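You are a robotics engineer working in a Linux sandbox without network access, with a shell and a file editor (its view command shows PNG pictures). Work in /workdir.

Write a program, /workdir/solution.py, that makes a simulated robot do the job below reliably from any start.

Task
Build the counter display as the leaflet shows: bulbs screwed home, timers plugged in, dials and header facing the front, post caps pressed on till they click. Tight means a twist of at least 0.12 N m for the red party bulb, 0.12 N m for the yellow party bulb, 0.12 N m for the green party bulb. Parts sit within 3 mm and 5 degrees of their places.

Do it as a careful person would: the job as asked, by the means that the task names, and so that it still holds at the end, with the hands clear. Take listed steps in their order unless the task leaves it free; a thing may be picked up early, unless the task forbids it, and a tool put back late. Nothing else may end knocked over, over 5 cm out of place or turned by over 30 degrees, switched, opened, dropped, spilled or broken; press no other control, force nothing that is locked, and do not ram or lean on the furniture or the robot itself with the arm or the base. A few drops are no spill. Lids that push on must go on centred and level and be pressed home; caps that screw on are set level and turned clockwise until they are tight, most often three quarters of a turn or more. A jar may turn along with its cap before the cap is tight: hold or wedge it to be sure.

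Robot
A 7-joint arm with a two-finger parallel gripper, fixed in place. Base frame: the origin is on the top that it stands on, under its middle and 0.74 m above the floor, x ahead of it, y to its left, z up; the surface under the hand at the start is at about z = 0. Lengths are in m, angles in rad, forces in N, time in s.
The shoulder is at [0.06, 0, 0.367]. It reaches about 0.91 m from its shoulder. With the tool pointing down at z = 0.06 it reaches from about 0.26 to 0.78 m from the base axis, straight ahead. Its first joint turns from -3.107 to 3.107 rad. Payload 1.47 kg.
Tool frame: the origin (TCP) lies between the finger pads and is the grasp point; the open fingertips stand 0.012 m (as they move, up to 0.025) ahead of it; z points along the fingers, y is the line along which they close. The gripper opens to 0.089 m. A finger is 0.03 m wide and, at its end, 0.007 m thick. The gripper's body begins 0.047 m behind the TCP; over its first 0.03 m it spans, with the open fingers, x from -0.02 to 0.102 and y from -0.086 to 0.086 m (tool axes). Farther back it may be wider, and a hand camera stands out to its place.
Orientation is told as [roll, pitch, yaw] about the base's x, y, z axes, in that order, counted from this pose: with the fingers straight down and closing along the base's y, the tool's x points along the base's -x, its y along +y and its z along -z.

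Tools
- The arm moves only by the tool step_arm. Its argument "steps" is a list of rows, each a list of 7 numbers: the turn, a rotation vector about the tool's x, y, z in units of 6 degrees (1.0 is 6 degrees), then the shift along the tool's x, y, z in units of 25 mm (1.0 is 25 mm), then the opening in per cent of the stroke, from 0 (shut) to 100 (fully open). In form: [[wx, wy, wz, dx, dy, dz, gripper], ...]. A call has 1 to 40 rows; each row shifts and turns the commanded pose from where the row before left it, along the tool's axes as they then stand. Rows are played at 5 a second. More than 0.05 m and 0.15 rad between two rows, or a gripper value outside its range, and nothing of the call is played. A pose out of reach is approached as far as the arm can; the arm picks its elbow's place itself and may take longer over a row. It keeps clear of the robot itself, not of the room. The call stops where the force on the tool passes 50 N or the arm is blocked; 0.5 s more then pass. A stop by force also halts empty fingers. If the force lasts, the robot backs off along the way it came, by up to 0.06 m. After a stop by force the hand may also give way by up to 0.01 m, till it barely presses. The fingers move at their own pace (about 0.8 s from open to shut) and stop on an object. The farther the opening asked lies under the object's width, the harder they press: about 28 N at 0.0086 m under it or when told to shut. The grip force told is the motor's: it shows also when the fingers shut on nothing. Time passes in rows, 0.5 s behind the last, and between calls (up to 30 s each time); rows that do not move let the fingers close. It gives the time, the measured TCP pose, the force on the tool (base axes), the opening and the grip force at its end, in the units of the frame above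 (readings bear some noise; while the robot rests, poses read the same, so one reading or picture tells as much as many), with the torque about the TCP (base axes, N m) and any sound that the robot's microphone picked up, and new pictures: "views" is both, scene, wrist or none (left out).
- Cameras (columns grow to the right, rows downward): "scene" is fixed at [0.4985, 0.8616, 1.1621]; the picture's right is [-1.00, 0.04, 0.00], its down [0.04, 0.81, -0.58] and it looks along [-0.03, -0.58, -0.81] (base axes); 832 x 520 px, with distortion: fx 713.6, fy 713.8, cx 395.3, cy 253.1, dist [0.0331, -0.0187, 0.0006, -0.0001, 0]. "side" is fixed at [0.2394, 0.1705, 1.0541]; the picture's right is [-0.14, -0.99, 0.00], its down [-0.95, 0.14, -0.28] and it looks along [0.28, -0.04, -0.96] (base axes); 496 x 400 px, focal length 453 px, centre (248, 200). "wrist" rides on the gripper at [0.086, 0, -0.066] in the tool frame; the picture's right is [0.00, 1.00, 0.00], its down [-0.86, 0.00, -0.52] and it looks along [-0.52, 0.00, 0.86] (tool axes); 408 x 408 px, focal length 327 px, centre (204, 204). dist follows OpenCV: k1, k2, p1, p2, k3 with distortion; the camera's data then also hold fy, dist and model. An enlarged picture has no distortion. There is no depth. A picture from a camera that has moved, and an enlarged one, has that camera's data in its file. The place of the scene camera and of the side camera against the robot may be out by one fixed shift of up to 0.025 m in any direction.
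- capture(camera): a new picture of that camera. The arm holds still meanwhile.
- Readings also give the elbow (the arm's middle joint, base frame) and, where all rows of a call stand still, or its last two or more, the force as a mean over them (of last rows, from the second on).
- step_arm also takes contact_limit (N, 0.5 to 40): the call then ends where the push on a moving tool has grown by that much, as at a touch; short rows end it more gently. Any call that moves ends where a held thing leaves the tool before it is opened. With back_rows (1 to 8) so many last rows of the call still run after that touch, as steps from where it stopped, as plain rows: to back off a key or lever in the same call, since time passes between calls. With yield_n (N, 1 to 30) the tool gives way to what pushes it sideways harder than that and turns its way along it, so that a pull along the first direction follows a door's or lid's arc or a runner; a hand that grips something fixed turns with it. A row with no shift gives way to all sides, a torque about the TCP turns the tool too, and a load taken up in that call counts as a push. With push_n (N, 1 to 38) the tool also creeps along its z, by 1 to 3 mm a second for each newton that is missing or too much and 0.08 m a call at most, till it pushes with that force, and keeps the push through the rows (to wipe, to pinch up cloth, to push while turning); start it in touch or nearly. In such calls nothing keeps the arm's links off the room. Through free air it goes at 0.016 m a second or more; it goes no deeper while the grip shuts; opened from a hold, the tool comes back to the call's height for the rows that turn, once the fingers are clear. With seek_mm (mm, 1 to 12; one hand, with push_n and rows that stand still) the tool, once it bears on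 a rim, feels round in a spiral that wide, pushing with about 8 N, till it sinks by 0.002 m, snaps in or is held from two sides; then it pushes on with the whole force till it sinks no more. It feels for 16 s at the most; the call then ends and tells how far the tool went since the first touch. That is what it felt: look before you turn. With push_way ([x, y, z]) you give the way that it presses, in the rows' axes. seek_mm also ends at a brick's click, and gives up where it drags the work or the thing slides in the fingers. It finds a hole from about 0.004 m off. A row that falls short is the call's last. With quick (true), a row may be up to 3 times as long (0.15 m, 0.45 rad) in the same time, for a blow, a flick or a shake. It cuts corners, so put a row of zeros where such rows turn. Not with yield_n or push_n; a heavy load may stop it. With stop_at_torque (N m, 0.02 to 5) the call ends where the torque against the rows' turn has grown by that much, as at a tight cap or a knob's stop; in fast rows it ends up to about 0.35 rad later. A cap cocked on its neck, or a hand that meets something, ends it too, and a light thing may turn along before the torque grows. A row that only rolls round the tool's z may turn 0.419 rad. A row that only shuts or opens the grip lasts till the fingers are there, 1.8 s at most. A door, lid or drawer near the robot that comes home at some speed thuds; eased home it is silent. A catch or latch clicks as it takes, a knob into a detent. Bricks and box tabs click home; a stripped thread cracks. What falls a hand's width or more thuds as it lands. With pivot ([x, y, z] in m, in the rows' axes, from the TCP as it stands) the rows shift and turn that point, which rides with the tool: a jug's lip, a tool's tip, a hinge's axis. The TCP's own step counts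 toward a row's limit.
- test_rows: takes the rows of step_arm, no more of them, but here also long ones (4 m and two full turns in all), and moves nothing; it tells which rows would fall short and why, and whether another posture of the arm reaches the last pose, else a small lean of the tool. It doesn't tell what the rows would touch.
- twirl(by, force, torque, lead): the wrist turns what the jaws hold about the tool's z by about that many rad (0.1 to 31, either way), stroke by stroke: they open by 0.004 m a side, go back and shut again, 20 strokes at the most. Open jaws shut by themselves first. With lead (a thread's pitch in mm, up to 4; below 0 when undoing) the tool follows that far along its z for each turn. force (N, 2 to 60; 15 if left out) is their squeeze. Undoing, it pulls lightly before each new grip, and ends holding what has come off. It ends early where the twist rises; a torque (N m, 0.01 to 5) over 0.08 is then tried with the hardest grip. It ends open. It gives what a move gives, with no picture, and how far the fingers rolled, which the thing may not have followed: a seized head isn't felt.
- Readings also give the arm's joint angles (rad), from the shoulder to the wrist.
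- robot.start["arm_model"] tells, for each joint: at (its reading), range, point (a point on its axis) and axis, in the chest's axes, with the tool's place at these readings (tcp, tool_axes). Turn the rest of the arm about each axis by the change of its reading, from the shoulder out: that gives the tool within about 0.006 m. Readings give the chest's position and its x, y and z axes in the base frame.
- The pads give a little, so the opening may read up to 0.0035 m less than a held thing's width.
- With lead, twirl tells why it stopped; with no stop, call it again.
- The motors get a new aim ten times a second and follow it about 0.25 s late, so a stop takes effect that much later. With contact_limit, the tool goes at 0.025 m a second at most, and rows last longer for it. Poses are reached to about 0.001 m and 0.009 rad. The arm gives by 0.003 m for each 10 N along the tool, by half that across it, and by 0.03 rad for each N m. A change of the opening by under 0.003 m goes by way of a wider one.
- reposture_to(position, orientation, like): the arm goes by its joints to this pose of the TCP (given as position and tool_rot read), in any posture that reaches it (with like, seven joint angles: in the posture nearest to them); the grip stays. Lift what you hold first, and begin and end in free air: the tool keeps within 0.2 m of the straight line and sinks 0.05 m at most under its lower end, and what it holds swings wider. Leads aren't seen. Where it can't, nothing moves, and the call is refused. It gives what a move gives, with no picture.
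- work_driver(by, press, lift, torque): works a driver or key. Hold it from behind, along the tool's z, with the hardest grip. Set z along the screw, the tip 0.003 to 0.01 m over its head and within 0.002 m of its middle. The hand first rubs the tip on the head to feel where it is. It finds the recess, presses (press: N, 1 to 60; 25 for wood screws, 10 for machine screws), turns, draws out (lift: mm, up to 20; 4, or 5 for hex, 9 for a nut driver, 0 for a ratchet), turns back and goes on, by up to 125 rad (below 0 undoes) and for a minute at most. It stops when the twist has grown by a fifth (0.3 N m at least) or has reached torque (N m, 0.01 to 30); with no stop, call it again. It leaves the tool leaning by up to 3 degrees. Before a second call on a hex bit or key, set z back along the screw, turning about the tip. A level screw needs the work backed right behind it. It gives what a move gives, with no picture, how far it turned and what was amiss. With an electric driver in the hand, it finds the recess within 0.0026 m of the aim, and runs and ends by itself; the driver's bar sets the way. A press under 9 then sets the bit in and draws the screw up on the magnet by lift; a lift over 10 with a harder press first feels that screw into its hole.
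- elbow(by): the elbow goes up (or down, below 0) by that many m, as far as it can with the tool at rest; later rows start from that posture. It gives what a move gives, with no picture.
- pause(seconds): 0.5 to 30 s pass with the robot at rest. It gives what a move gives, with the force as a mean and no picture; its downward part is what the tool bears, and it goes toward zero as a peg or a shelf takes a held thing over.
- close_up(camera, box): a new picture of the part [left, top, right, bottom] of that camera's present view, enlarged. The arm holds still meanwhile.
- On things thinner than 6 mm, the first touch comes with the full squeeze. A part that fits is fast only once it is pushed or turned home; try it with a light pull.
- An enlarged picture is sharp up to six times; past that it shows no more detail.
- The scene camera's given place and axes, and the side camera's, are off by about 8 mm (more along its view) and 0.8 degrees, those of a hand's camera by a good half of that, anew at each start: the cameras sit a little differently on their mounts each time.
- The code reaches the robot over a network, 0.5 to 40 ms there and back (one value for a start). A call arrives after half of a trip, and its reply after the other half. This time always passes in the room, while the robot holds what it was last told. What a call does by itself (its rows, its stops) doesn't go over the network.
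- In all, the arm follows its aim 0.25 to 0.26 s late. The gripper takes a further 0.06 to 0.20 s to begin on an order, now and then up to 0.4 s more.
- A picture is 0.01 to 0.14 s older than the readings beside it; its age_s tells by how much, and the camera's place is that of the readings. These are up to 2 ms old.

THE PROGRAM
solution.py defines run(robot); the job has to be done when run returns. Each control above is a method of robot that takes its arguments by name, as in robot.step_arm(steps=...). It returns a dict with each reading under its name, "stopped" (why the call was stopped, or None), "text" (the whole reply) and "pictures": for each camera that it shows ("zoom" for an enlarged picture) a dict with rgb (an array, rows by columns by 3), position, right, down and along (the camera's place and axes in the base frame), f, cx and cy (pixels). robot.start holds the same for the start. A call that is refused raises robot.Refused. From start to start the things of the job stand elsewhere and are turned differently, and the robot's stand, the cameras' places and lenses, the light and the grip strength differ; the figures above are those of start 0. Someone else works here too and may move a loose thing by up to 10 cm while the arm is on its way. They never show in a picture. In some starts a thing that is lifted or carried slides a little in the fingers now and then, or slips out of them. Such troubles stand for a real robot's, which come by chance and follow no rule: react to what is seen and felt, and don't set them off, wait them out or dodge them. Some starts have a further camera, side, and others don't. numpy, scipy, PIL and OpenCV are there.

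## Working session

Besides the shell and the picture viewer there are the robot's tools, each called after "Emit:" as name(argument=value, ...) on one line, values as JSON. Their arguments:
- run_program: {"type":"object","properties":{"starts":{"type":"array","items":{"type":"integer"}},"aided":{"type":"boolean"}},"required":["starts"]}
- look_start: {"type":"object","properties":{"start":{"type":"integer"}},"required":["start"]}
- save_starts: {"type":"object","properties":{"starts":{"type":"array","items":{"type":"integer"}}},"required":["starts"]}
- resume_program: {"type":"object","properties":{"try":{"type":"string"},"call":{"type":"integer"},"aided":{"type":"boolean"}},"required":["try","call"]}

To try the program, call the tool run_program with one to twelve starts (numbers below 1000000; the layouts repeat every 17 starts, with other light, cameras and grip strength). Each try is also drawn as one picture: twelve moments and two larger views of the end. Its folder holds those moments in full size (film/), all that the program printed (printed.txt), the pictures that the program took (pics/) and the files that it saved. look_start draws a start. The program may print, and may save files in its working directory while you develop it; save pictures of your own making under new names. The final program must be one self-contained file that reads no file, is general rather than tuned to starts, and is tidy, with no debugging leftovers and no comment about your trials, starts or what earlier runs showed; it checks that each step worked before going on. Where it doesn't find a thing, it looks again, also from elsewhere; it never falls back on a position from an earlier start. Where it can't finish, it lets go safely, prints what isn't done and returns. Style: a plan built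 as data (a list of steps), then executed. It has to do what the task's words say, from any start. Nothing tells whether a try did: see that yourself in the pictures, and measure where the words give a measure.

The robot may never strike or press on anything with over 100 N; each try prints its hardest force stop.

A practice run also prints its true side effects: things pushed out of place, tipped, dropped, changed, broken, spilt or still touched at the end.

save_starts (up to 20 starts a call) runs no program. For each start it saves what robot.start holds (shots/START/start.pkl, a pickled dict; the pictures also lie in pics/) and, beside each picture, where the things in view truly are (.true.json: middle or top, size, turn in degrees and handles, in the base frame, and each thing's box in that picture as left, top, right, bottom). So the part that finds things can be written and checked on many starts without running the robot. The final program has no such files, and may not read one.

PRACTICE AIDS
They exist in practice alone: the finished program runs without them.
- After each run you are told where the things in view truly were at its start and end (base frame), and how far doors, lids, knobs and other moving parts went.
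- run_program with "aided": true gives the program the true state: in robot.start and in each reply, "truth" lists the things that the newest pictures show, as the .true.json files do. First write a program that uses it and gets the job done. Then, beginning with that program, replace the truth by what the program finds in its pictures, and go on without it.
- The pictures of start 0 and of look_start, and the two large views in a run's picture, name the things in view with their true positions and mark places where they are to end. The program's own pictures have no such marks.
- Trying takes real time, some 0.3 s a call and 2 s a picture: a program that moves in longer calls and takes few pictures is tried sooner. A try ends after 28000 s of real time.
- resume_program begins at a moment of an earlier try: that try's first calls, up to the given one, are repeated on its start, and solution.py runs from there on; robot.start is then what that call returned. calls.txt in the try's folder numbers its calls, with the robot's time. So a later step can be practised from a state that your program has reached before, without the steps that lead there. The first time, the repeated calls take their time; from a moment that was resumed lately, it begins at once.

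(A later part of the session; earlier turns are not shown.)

Emit:
run_program(starts=[8], aided=true)

```text
start 8: the program ran to its end; ended at 2 s after 6 calls; force stops 0; side effects: none; picture: runs/002_start8/film.png
truly, at the start (base frame, m): grooved post middle [0.694, 0.289, 0.098], turned -135.0 degrees; grooved post middle [0.764, 0.218, 0.098], turned -135.0 degrees; header board middle [0.786, 0.296, 0.074], turned -45.0 degrees; red price ticket middle [0.697, 0.172, 0.027], turned -135.0 degrees; yellow price ticket middle [0.747, 0.123, 0.027], turned -135.0 degrees; green price ticket middle [0.648, 0.222, 0.027], turned -135.0 degrees; post cap middle [0.63, 0.331, 0.018], turned -135.0 degrees; post cap middle [0.581, 0.282, 0.018], turned -135.0 degrees; red party bulb middle [0.407, -0.209, 0.048], turned -111.0 degrees; yellow party bulb middle [0.277, -0.079, 0.048], turned 17.0 degrees; green party bulb middle [0.319, -0.142, 0.048], turned -135.0 degrees; dial timer middle [0.196, -0.193, 0.038], turned -50.0 degrees; dial timer middle [0.291, -0.277, 0.04], turned -135.0 degrees; display plinth middle [0.443, 0.081, 0.04], turned -135.0 degrees; display kit board middle [0.492, 0.031, 0.019], turned -135.0 degrees
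truly, at the end (base frame, m): grooved post middle [0.694, 0.289, 0.098], turned -135.0 degrees; grooved post middle [0.764, 0.218, 0.098], turned -135.0 degrees; header board middle [0.786, 0.296, 0.074], turned -45.0 degrees; red price ticket middle [0.697, 0.172, 0.027], turned -135.0 degrees; yellow price ticket middle [0.747, 0.123, 0.027], turned -135.0 degrees; green price ticket middle [0.648, 0.222, 0.027], turned -135.0 degrees; post cap middle [0.63, 0.331, 0.018], turned -135.0 degrees; post cap middle [0.581, 0.282, 0.018], turned -135.0 degrees; red party bulb middle [0.407, -0.209, 0.048], turned -111.0 degrees; yellow party bulb middle [0.277, -0.079, 0.048], turned 17.0 degrees; green party bulb middle [0.319, -0.142, 0.048], turned -135.0 degrees; dial timer middle [0.196, -0.193, 0.038], turned -50.0 degrees; dial timer middle [0.291, -0.277, 0.04], turned -135.0 degrees; display plinth middle [0.443, 0.081, 0.04], turned -135.0 degrees; display kit board middle [0.492, 0.031, 0.019], turned -135.0 degrees
 0, 'foot_top_z': [0.0, 0.037]}], 'pictures': {'zoom': {'position': array([0.5803, 0.746 , 0.7754]), 'right': array([-0.9967,  0.0814,  0.    ]), 'down': array([ 0.0577,  0.7069, -0.7049]), 'along': array([-0.0574, -0.7026, -0.7093]), 'f': 1318.0, 'cx': 625.8, 'cy': 504.5, 'age_s': 0.024, 'rgb': array([[[75, 77, 79],
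        [74, 78, 78],
        [74, 79, 78],
        ...,
        [65, 65, 64],
        [66, 67, 65],
        [66, 66, 64]],

       [[72, 75, 77],
        [72, 77, 78],
        [73, 78, 78],
        ...,
        [63, 63, 63],
        [65, 65, 64],
        [65, 66, 65]],

       [[75, 78, 81],
        [72, 78, 79],
        [72, 77, 78],
        ...,
        [66, 66, 67],
        [64, 65, 65],
        [65, 66, 65]],

       ...,

       [[70, 70, 69],
        [70, 71, 69],
        [70, 71, 69],
        ...,
        [32, 36, 58],
        [33, 37, 59],
        [32, 36, 59]],

       [[69, 70, 68],
        [69, 70, 69],
        [68, 70, 69],
        ...,
        [34, 37, 59],
        [35, 38, 61],
        [35, 38, 62]],

       [[67, 68, 66],
        [68, 69, 68],
        [68, 69, 69],
        ...,
        [34, 38, 60],
        [35, 38, 62],
        [38, 41, 65]]], shape=(518, 832, 3), dtype=uint8)}}}
leaf1 (518, 832, 3) {'position': array([0.5803, 0.746 , 0.7754]), 'right': array([-0.9967,  0.0814,  0.    ]), 'down': array([ 0.0577,  0.7069, -0.7049]), 'along': array([-0.0574, -0.7026, -0.7093]), 'f': 2632.6, 'cx': 975.3, 'cy': 730.0, 'age_s': 0.035}
leaf2 (518, 832, 3) {'position': array([0.5803, 0.746 , 0.7754]), 'right': array([-0.9967,  0.0814,  0.    ]), 'down': array([ 0.0577,  0.7069, -0.7049]), 'along': array([-0.0574, -0.7026, -0.7093]), 'f': 2639.4, 'cx': 657.2, 'cy': 970.9, 'age_s': 0.027}
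leaf3 (518, 832, 3) {'position': array([0.5803, 0.746 , 0.7754]), 'right': array([-0.9967,  0.0814,  0.    ]), 'down': array([ 0.0577,  0.7069, -0.7049]), 'along': array([-0.0574, -0.7026, -0.7093]), 'f': 2630.9, 'cx': 576.8, 'cy': 650.5, 'age_s': 0.025}
leaf4 (518, 832, 3) {'position': array([0.5803, 0.746 , 0.7754]), 'right': array([-0.9967,  0.0814,  0.    ]), 'down': array([ 0.0577,  0.7069, -0.7049]), 'along': array([-0.0574, -0.7026, -0.7093]), 'f': 2627.4, 'cx': 895.0, 'cy': 450.8, 'age_s': 0.05}
pl (518, 832, 3) {'position': array([0.5803, 0.746 , 0.7754]), 'right': array([-0.9967,  0.0814,  0.    ]), 'down': array([ 0.0577,  0.7069, -0.7049]), 'along': array([-0.0574, -0.7026, -0.7093]), 'f': 1425.4, 'cx': 362.5, 'cy': 158.0, 'age_s': 0.042}
```

```bash
cd /workdir; ls -R runs/002_start8 | head -50; cat runs/002_start8/calls.txt; cd runs/002_start8; python3 -c "
from PIL import Image
im=Image.new('RGB',(1664,1036))
for i in range(4): im.paste(Image.open(f'leaf{i+1}.png'),(i%2*832,i//2*518))
im.save('/tmp/m.png')"
```

```text
runs/002_start8:
calls.txt
film
film.png
leaf.png
leaf1.png
leaf2.png
leaf3.png
leaf4.png
pics
pl.png
printed.txt
solution.py

runs/002_start8/film:
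00_0s.png
01_0s.png
02_0s.png
03_0s.png
04_0s.png
05_0s.png
06_2s.png
07_2s.png
08_2s.png
09_2s.png
10_2s.png
11_2s.png

runs/002_start8/pics:
000_scene.json
000_scene.png
000_side.json
000_side.png
000_wrist.json
000_wrist.png
001_zoom.json
001_zoom.png
002_zoom.json
002_zoom.png
003_zoom.json
003_zoom.png
004_zoom.json
004_zoom.png
005_zoom.json
005_zoom.png
006_zoom.json
006_zoom.png
1 0.1 s close_up
2 0.5 s close_up
3 0.9 s close_up
4 1.3 s close_up
5 1.7 s close_up
6 2.1 s close_up
```

View /tmp/m.png

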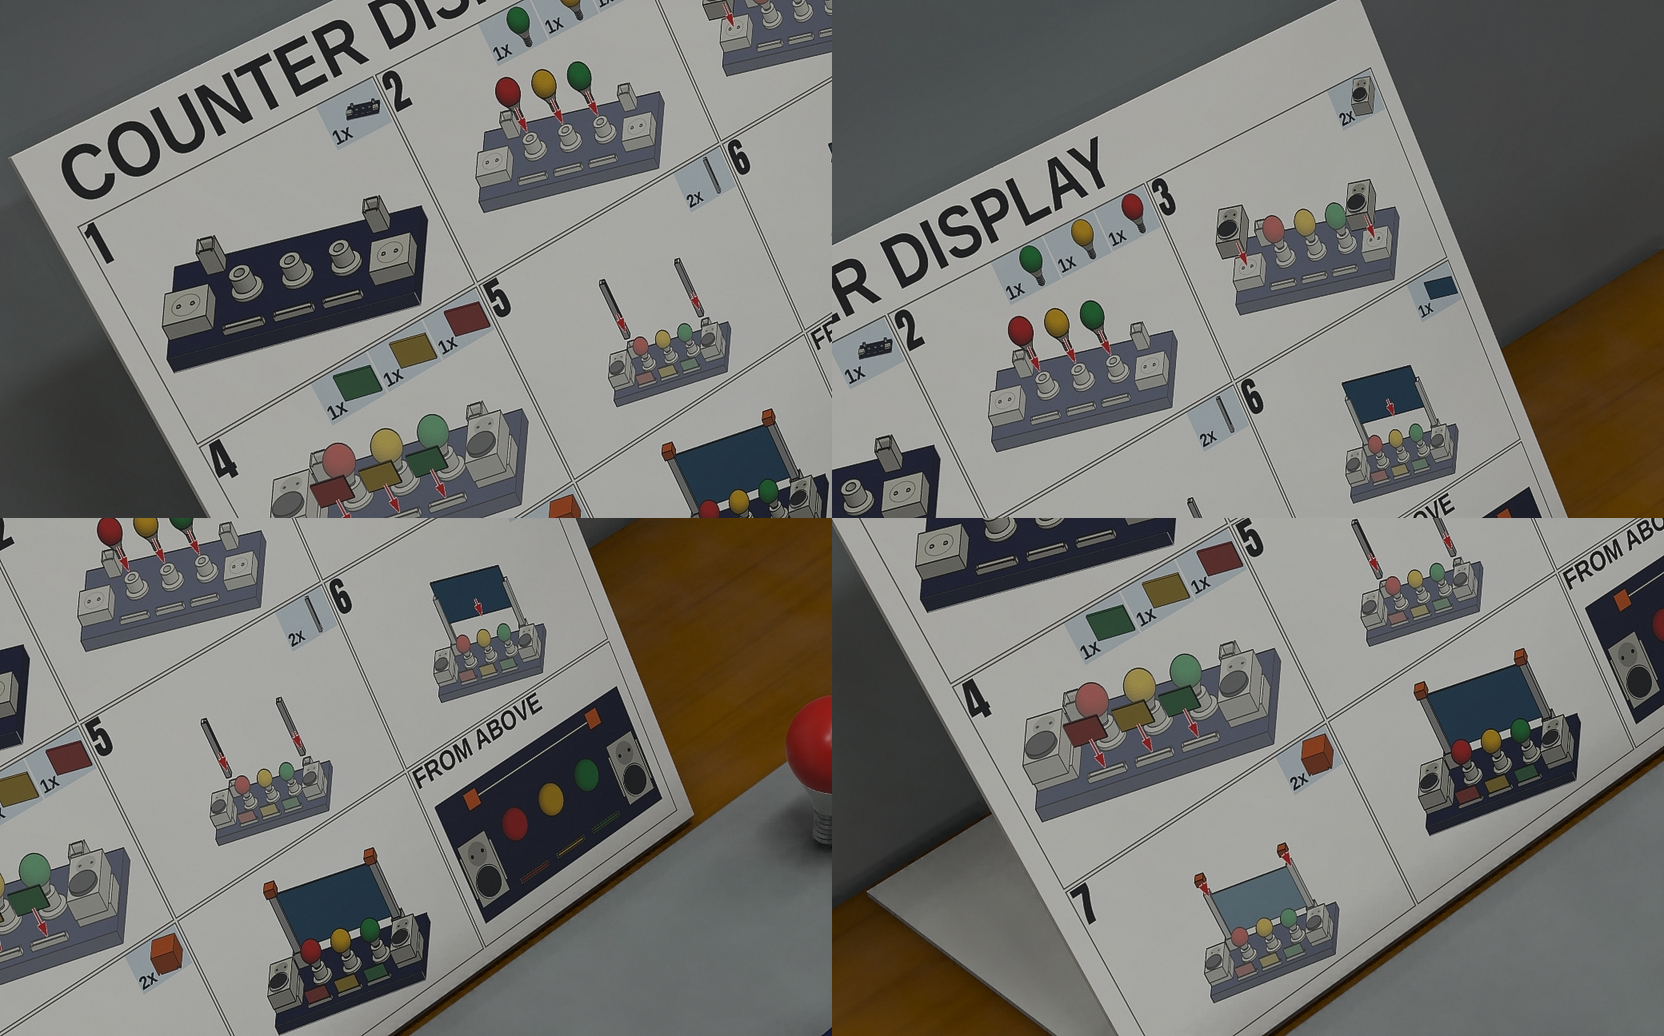

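View /workdir/runs/002_start8/film.png

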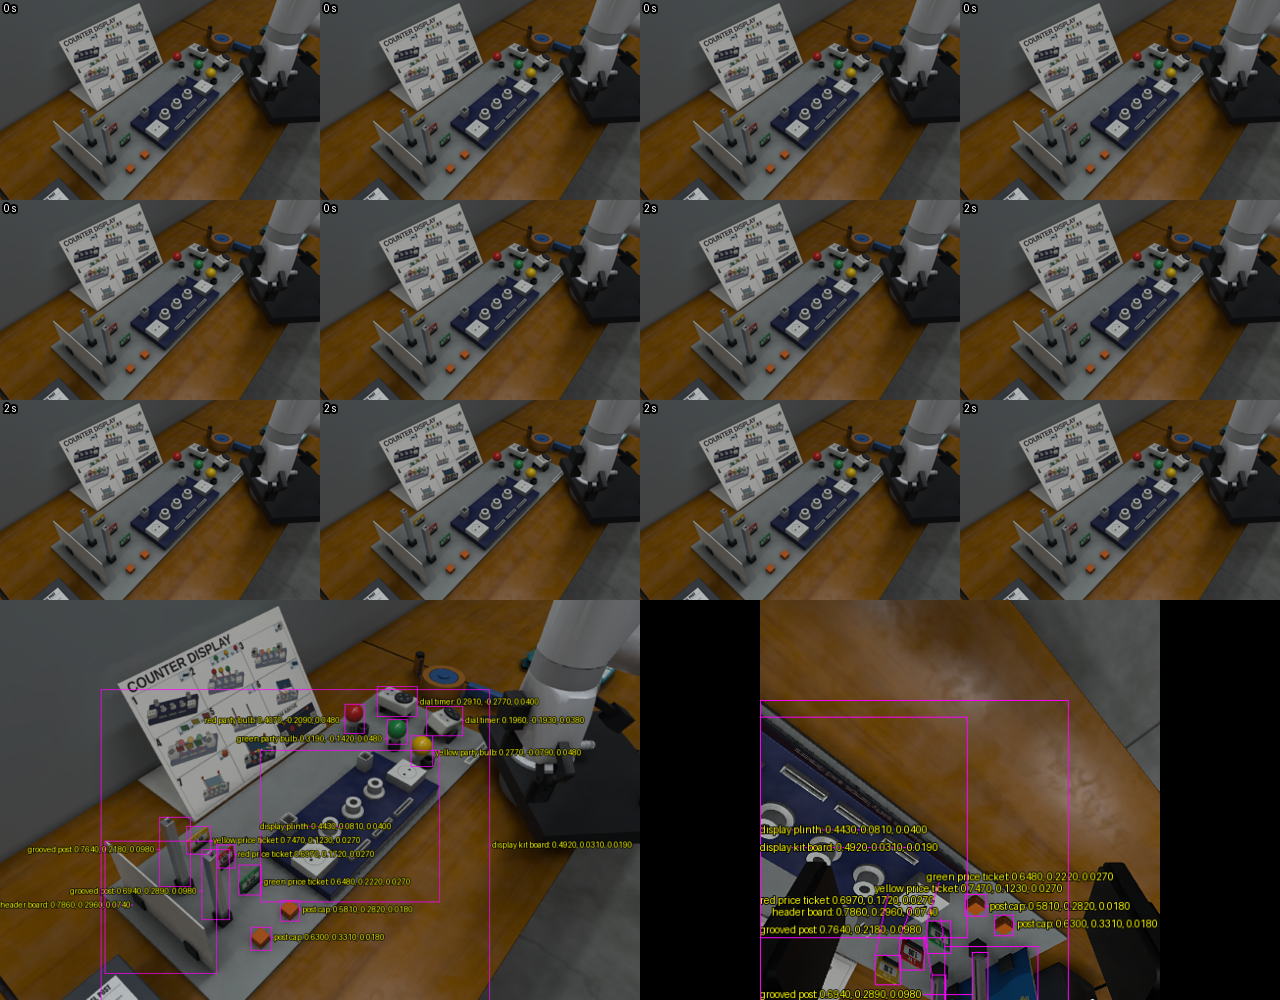

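```bash
cd /workdir; python3 - <<'E'
t=open('runs/002_start8/printed.txt').read()
i=t.find("'truth'")
print(t[:300]); print(t[i:i+3500])
E
cat > solution.py <<'E'
import numpy as np
from PIL import Image
def run(robot):
    r=robot.capture(camera='scene')
    for cam in ('scene','side'):
        P=robot.start['pictures'][cam]
        for i,t in enumerate(robot.start['truth']):
            c=np.array(t['centre'])
            pts=[c]
            if 'plinth' in t['name']:
                a=np.radians(t['yaw']);u=np.array([np.cos(a),np.sin(a),0])
                pts=[c-0.12*u,c,c+0.12*u]
            if 'kit' in t['name']: continue
            for j,c in enumerate(pts):
                d=c-P['position'];z=d@P['along']
                x=P['cx']+P['f']*(d@P['right'])/z;y=P['cy']+P['f']*(d@P['down'])/z
                h=P['f']*max(0.045,min(max(t['size'])*0.6,0.11))/z
                try:
                    r=robot.close_up(camera=cam,box=[int(x-h),int(y-h),int(x+h),int(y+h)])
                    Image.fromarray(r['pictures']['zoom']['rgb']).save(f"{cam}_{i}_{j}_{t['name'].replace(' ','_')}.png")
                except robot.Refused as e: print(e)
E
```

```text
leaf (518, 832, 3) {'position': array([0.5803, 0.746 , 0.7754]), 'right': array([-0.9967,  0.0814,  0.    ]), 'down': array([ 0.0577,  0.7069, -0.7049]), 'along': array([-0.0574, -0.7026, -0.7093]), 'f': 1318.0, 'cx': 625.8, 'cy': 504.5, 'age_s': 0.024}
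{'stopped': None, 'text': '2.00 times; it has 
'truth': [{'name': 'grooved post', 'centre': [0.694, 0.289, 0.098], 'size': [0.016, 0.016, 0.177], 'yaw': -135.0, 'tilt': 0, 'foot_top_z': [0.009, 0.186]}, {'name': 'grooved post', 'centre': [0.764, 0.218, 0.098], 'size': [0.016, 0.016, 0.177], 'yaw': -135.0, 'tilt': 0, 'foot_top_z': [0.009, 0.186]}, {'name': 'header board', 'centre': [0.786, 0.296, 0.074], 'size': [0.238, 0.003, 0.13], 'yaw': -45.0, 'tilt': 0, 'foot_top_z': [0.009, 0.139]}, {'name': 'red price ticket', 'centre': [0.697, 0.172, 0.027], 'size': [0.05, 0.003, 0.036], 'yaw': -135.0, 'tilt': 0, 'foot_top_z': [0.009, 0.045]}, {'name': 'yellow price ticket', 'centre': [0.747, 0.123, 0.027], 'size': [0.05, 0.003, 0.036], 'yaw': -135.0, 'tilt': 0, 'foot_top_z': [0.009, 0.045]}, {'name': 'green price ticket', 'centre': [0.648, 0.222, 0.027], 'size': [0.05, 0.003, 0.036], 'yaw': -135.0, 'tilt': 0, 'foot_top_z': [0.009, 0.045]}, {'name': 'post cap', 'centre': [0.63, 0.331, 0.018], 'size': [0.023, 0.023, 0.018], 'yaw': -135.0, 'tilt': 0, 'foot_top_z': [0.009, 0.027]}, {'name': 'post cap', 'centre': [0.581, 0.282, 0.018], 'size': [0.023, 0.023, 0.018], 'yaw': -135.0, 'tilt': 0, 'foot_top_z': [0.009, 0.027]}, {'name': 'red party bulb', 'centre': [0.407, -0.209, 0.048], 'size': [0.045, 0.045, 0.078], 'yaw': -111.0, 'tilt': 0, 'foot_top_z': [0.009, 0.087]}, {'name': 'yellow party bulb', 'centre': [0.277, -0.079, 0.048], 'size': [0.045, 0.045, 0.078], 'yaw': 17.0, 'tilt': 0, 'foot_top_z': [0.009, 0.087]}, {'name': 'green party bulb', 'centre': [0.319, -0.142, 0.048], 'size': [0.045, 0.045, 0.078], 'yaw': -135.0, 'tilt': 0, 'foot_top_z': [0.009, 0.087]}, {'name': 'dial timer', 'centre': [0.196, -0.193, 0.038], 'size': [0.052, 0.088, 0.056], 'yaw': -50.0, 'tilt': 24, 'foot_top_z':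 [-0.008, 0.083]}, {'name': 'dial timer', 'centre': [0.291, -0.277, 0.04], 'size': [0.052, 0.088, 0.056], 'yaw': -135.0, 'tilt': 0, 'foot_top_z': [0.012, 0.068]}, {'name': 'display plinth', 'centre': [0.443, 0.081, 0.04], 'size': [0.36, 0.17, 0.061], 'yaw': -135.0, 'tilt': 0, 'foot_top_z': [0.009, 0.07]}, {'name': 'display kit board', 'centre': [0.492, 0.031, 0.019], 'size': [0.86, 0.33, 0.037], 'yaw': -135.0, 'tilt': 0, 'foot_top_z': [0.0, 0.037]}], 'pictures': {'zoom': {'position': array([0.5803, 0.746 , 0.7754]), 'right': array([-0.9967,  0.0814,  0.    ]), 'down': array([ 0.0577,  0.7069, -0.7049]), 'along': array([-0.0574, -0.7026, -0.7093]), 'f': 1318.0, 'cx': 625.8, 'cy': 504.5, 'age_s': 0.024, 'rgb': array([[[75, 77, 79],
        [74, 78, 78],
        [74, 79, 78],
        ...,
        [65, 65, 64],
        [66, 67, 65],
        [66, 66, 64]],

       [[72, 75, 77],
        [72, 77, 78],
        [73, 78, 78],
        ...,
        [63, 63, 63],
        [65, 65, 64],
        [65, 66, 65]],

       [[75, 78, 81],
        [72, 78, 79],
        [72, 77, 78],
        ...,
        [66, 66, 67],
        [64, 65, 65],
        [65, 66, 65]],

       ...,

       [[70, 70, 69],
        [70, 71, 69],
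        [70, 71, 69],
        ...,
        [32, 36, 58],
        [33, 37, 59],
        [32, 36, 59]],

       [[69, 70, 68],
        [69, 70, 69],
        [68, 70, 69],
        ...,
        [34, 37, 59],
        [35, 38, 61],
        [35, 38, 62]],

       [[67, 68, 66],
        [68, 69, 68],
        [68, 69, 69],
        ...,
        [34, 38, 60],
        [35, 38, 62],
        [38, 41, 65]]], shape=(518, 832, 3), dtype=uint8)}}}
leaf1 (518, 832, 3) {'position': array([0.5803, 0.746 , 0.7754]), 'right': array([-0.9967,  
```

Emit:
run_program(starts=[8,7], aided=true)

```text
start 8: the program ran to its end; ended at 10 s after 33 calls; force stops 0; side effects: none; picture: runs/003_start8/film.png
truly, at the start (base frame, m): grooved post middle [0.694, 0.289, 0.098], turned -135.0 degrees; grooved post middle [0.764, 0.218, 0.098], turned -135.0 degrees; header board middle [0.786, 0.296, 0.074], turned -45.0 degrees; red price ticket middle [0.697, 0.172, 0.027], turned -135.0 degrees; yellow price ticket middle [0.747, 0.123, 0.027], turned -135.0 degrees; green price ticket middle [0.648, 0.222, 0.027], turned -135.0 degrees; post cap middle [0.63, 0.331, 0.018], turned -135.0 degrees; post cap middle [0.581, 0.282, 0.018], turned -135.0 degrees; red party bulb middle [0.407, -0.209, 0.048], turned -111.0 degrees; yellow party bulb middle [0.277, -0.079, 0.048], turned 17.0 degrees; green party bulb middle [0.319, -0.142, 0.048], turned -135.0 degrees; dial timer middle [0.196, -0.193, 0.038], turned -50.0 degrees; dial timer middle [0.291, -0.277, 0.04], turned -135.0 degrees; display plinth middle [0.443, 0.081, 0.04], turned -135.0 degrees; display kit board middle [0.492, 0.031, 0.019], turned -135.0 degrees
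truly, at the end (base frame, m): grooved post middle [0.694, 0.289, 0.098], turned -135.0 degrees; grooved post middle [0.764, 0.218, 0.098], turned -135.0 degrees; header board middle [0.786, 0.296, 0.074], turned -45.0 degrees; red price ticket middle [0.697, 0.172, 0.027], turned -135.0 degrees; yellow price ticket middle [0.747, 0.123, 0.027], turned -135.0 degrees; green price ticket middle [0.648, 0.222, 0.027], turned -135.0 degrees; post cap middle [0.63, 0.331, 0.018], turned -135.0 degrees; post cap middle [0.581, 0.282, 0.018], turned -135.0 degrees; red party bulb middle [0.407, -0.209, 0.048], turned -111.0 degrees; yellow party bulb middle [0.277, -0.079, 0.048], turned 17.0 degrees; green party bulb middle [0.319, -0.142, 0.048], turned -135.0 degrees; dial timer middle [0.196, -0.193, 0.038], turned -50.0 degrees; dial timer middle [0.291, -0.277, 0.04], turned -135.0 degrees; display plinth middle [0.443, 0.081, 0.04], turned -135.0 degrees; display kit board middle [0.492, 0.031, 0.019], turned -135.0 degrees

start 7: the program ran to its end; ended at 12 s after 35 calls; force stops 0; side effects: none; picture: runs/003_start7/film.png
truly, at the start (base frame, m): grooved post middle [0.286, 0.145, 0.098], turned -90.0 degrees; grooved post middle [0.386, 0.145, 0.098], turned -90.0 degrees; header board middle [0.346, 0.215, 0.074], turned 0.0 degrees; red price ticket middle [0.371, 0.065, 0.027], turned -90.0 degrees; yellow price ticket middle [0.441, 0.065, 0.027], turned -90.0 degrees; green price ticket middle [0.301, 0.065, 0.027], turned -90.0 degrees; post cap middle [0.211, 0.13, 0.018], turned -90.0 degrees; post cap middle [0.211, 0.06, 0.018], turned -90.0 degrees; red party bulb middle [0.416, -0.425, 0.048], turned -90.0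 degrees; yellow party bulb middle [0.254, -0.442, 0.048], turned -141.0 degrees; green party bulb middle [0.326, -0.425, 0.048], turned -90.0 degrees; dial timer middle [0.271, -0.54, 0.04], turned -90.0 degrees; dial timer middle [0.401, -0.54, 0.04], turned -90.0 degrees; display leaflet middle [0.596, -0.18, 0.133], turned -90.0 degrees; display kit board middle [0.326, -0.18, 0.019], turned -90.0 degrees; display plinth middle [0.256, -0.18, 0.04], turned -90.0 degrees
truly, at the end (base frame, m): grooved post middle [0.286, 0.145, 0.098], turned -90.0 degrees; grooved post middle [0.386, 0.145, 0.098], turned -90.0 degrees; header board middle [0.346, 0.215, 0.074], turned 0.0 degrees; red price ticket middle [0.371, 0.065, 0.027], turned -90.0 degrees; yellow price ticket middle [0.441, 0.065, 0.027], turned -90.0 degrees; green price ticket middle [0.301, 0.065, 0.027], turned -90.0 degrees; post cap middle [0.211, 0.13, 0.018], turned -90.0 degrees; post cap middle [0.211, 0.06, 0.018], turned -90.0 degrees; red party bulb middle [0.416, -0.425, 0.048], turned -90.0 degrees; yellow party bulb middle [0.254, -0.442, 0.048], turned -141.0 degrees; green party bulb middle [0.326, -0.425, 0.048], turned -90.0 degrees; dial timer middle [0.271, -0.54, 0.04], turned -90.0 degrees; dial timer middle [0.401, -0.54, 0.04], turned -90.0 degrees; display leaflet middle [0.596, -0.18, 0.133], turned -90.0 degrees; display kit board middle [0.326, -0.18, 0.019], turned -90.0 degrees; display plinth middle [0.256, -0.18, 0.04], turned -90.0 degrees
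430 is not a number from 0 to 400
```

```bash
mkdir -p /workdir/dev; cd /workdir; cat > dev/mont.py <<'E'
import sys
from PIL import Image, ImageDraw
def mont(files,out,cols=4,w=480,crop=True):
    ims=[]
    for f in files:
        im=Image.open(f).convert('RGB')
        if crop and im.width>im.height:
            d=(im.width-im.height)//2; im=im.crop((d,0,d+im.height,im.height))
        h=int(w*im.height/im.width); im=im.resize((w,h),Image.LANCZOS)
        ImageDraw.Draw(im).text((3,3),f.split('/')[-1],fill=(255,255,0)); ims.append(im)
    h=max(i.height for i in ims); rows=(len(ims)+cols-1)//cols
    M=Image.new('RGB',(cols*w,rows*h))
    for i,im in enumerate(ims): M.paste(im,(i%cols*w,i//cols*h))
    M.save(out)
if __name__=='__main__':
    mont(sys.argv[4:],'/tmp/m.png',int(sys.argv[1]),int(sys.argv[2]),sys.argv[3]=='c')
E
ls runs/003_start8 runs/003_start7 | tr '\n' ' '; cd runs/003_start8; python3 /workdir/dev/mont.py 4 480 c scene_0_* scene_2_* scene_3_* scene_6_* scene_8_* scene_9_* scene_11_* scene_12_* scene_13_* side_11_*
```

```text
runs/003_start7: calls.txt film film.png pics printed.txt scene_0_0_grooved_post.png scene_10_0_green_party_bulb.png scene_11_0_dial_timer.png scene_12_0_dial_timer.png scene_13_0_display_leaflet.png scene_15_0_display_plinth.png scene_15_1_display_plinth.png scene_15_2_display_plinth.png scene_1_0_grooved_post.png scene_2_0_header_board.png scene_3_0_red_price_ticket.png scene_4_0_yellow_price_ticket.png scene_5_0_green_price_ticket.png scene_6_0_post_cap.png scene_7_0_post_cap.png scene_8_0_red_party_bulb.png scene_9_0_yellow_party_bulb.png side_0_0_grooved_post.png side_10_0_green_party_bulb.png side_11_0_dial_timer.png side_12_0_dial_timer.png side_15_0_display_plinth.png side_15_1_display_plinth.png side_15_2_display_plinth.png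 side_1_0_grooved_post.png side_2_0_header_board.png side_3_0_red_price_ticket.png side_4_0_yellow_price_ticket.png side_5_0_green_price_ticket.png side_6_0_post_cap.png side_7_0_post_cap.png side_8_0_red_party_bulb.png side_9_0_yellow_party_bulb.png solution.py  runs/003_start8: calls.txt film film.png pics printed.txt scene_0_0_grooved_post.png scene_10_0_green_party_bulb.png scene_11_0_dial_timer.png scene_12_0_dial_timer.png scene_13_0_display_plinth.png scene_13_1_display_plinth.png scene_13_2_display_plinth.png scene_1_0_grooved_post.png scene_2_0_header_board.png scene_3_0_red_price_ticket.png scene_4_0_yellow_price_ticket.png scene_5_0_green_price_ticket.png scene_6_0_post_cap.png scene_7_0_post_cap.png scene_8_0_red_party_bulb.png scene_9_0_yellow_party_bulb.png side_0_0_grooved_post.png side_10_0_green_party_bulb.png side_11_0_dial_timer.png side_12_0_dial_timer.png side_13_0_display_plinth.png side_13_1_display_plinth.png side_13_2_display_plinth.png side_1_0_grooved_post.png side_2_0_header_board.png side_3_0_red_price_ticket.png side_4_0_yellow_price_ticket.png side_5_0_green_price_ticket.png side_6_0_post_cap.png side_7_0_post_cap.png side_8_0_red_party_bulb.png side_9_0_yellow_party_bulb.png solution.py 
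```

View /tmp/m.png

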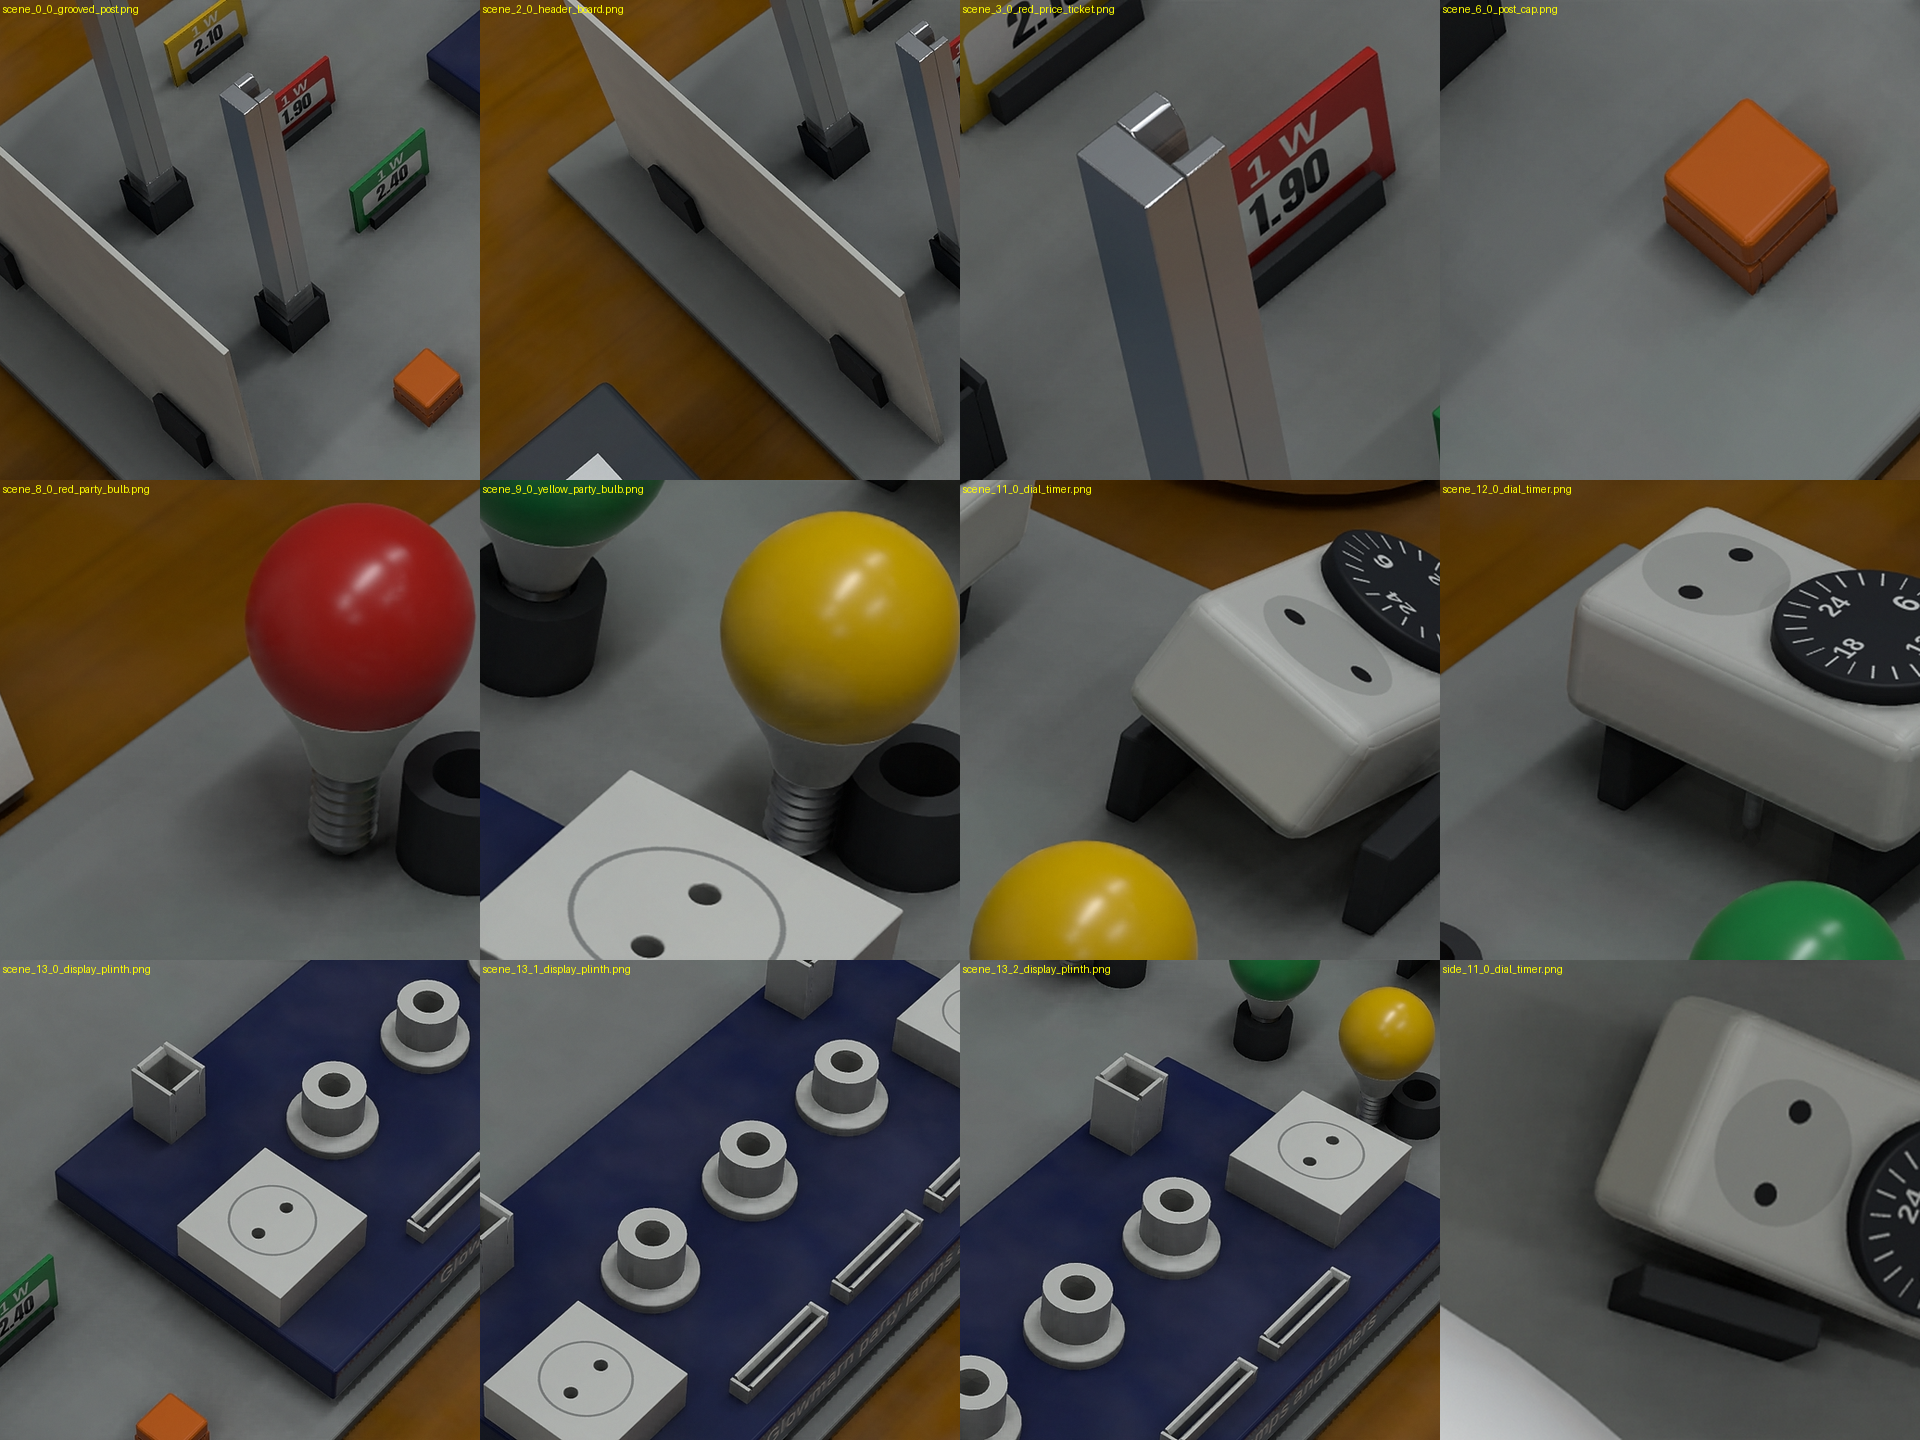

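```bash
cd /workdir/runs/003_start7; python3 /workdir/dev/mont.py 4 480 c scene_0_* scene_2_* scene_4_* scene_12_* side_0_* side_1_0* side_3_* side_15_0* side_15_1* side_12_* side_2_* side_6_*
```

```text
(no output)
```

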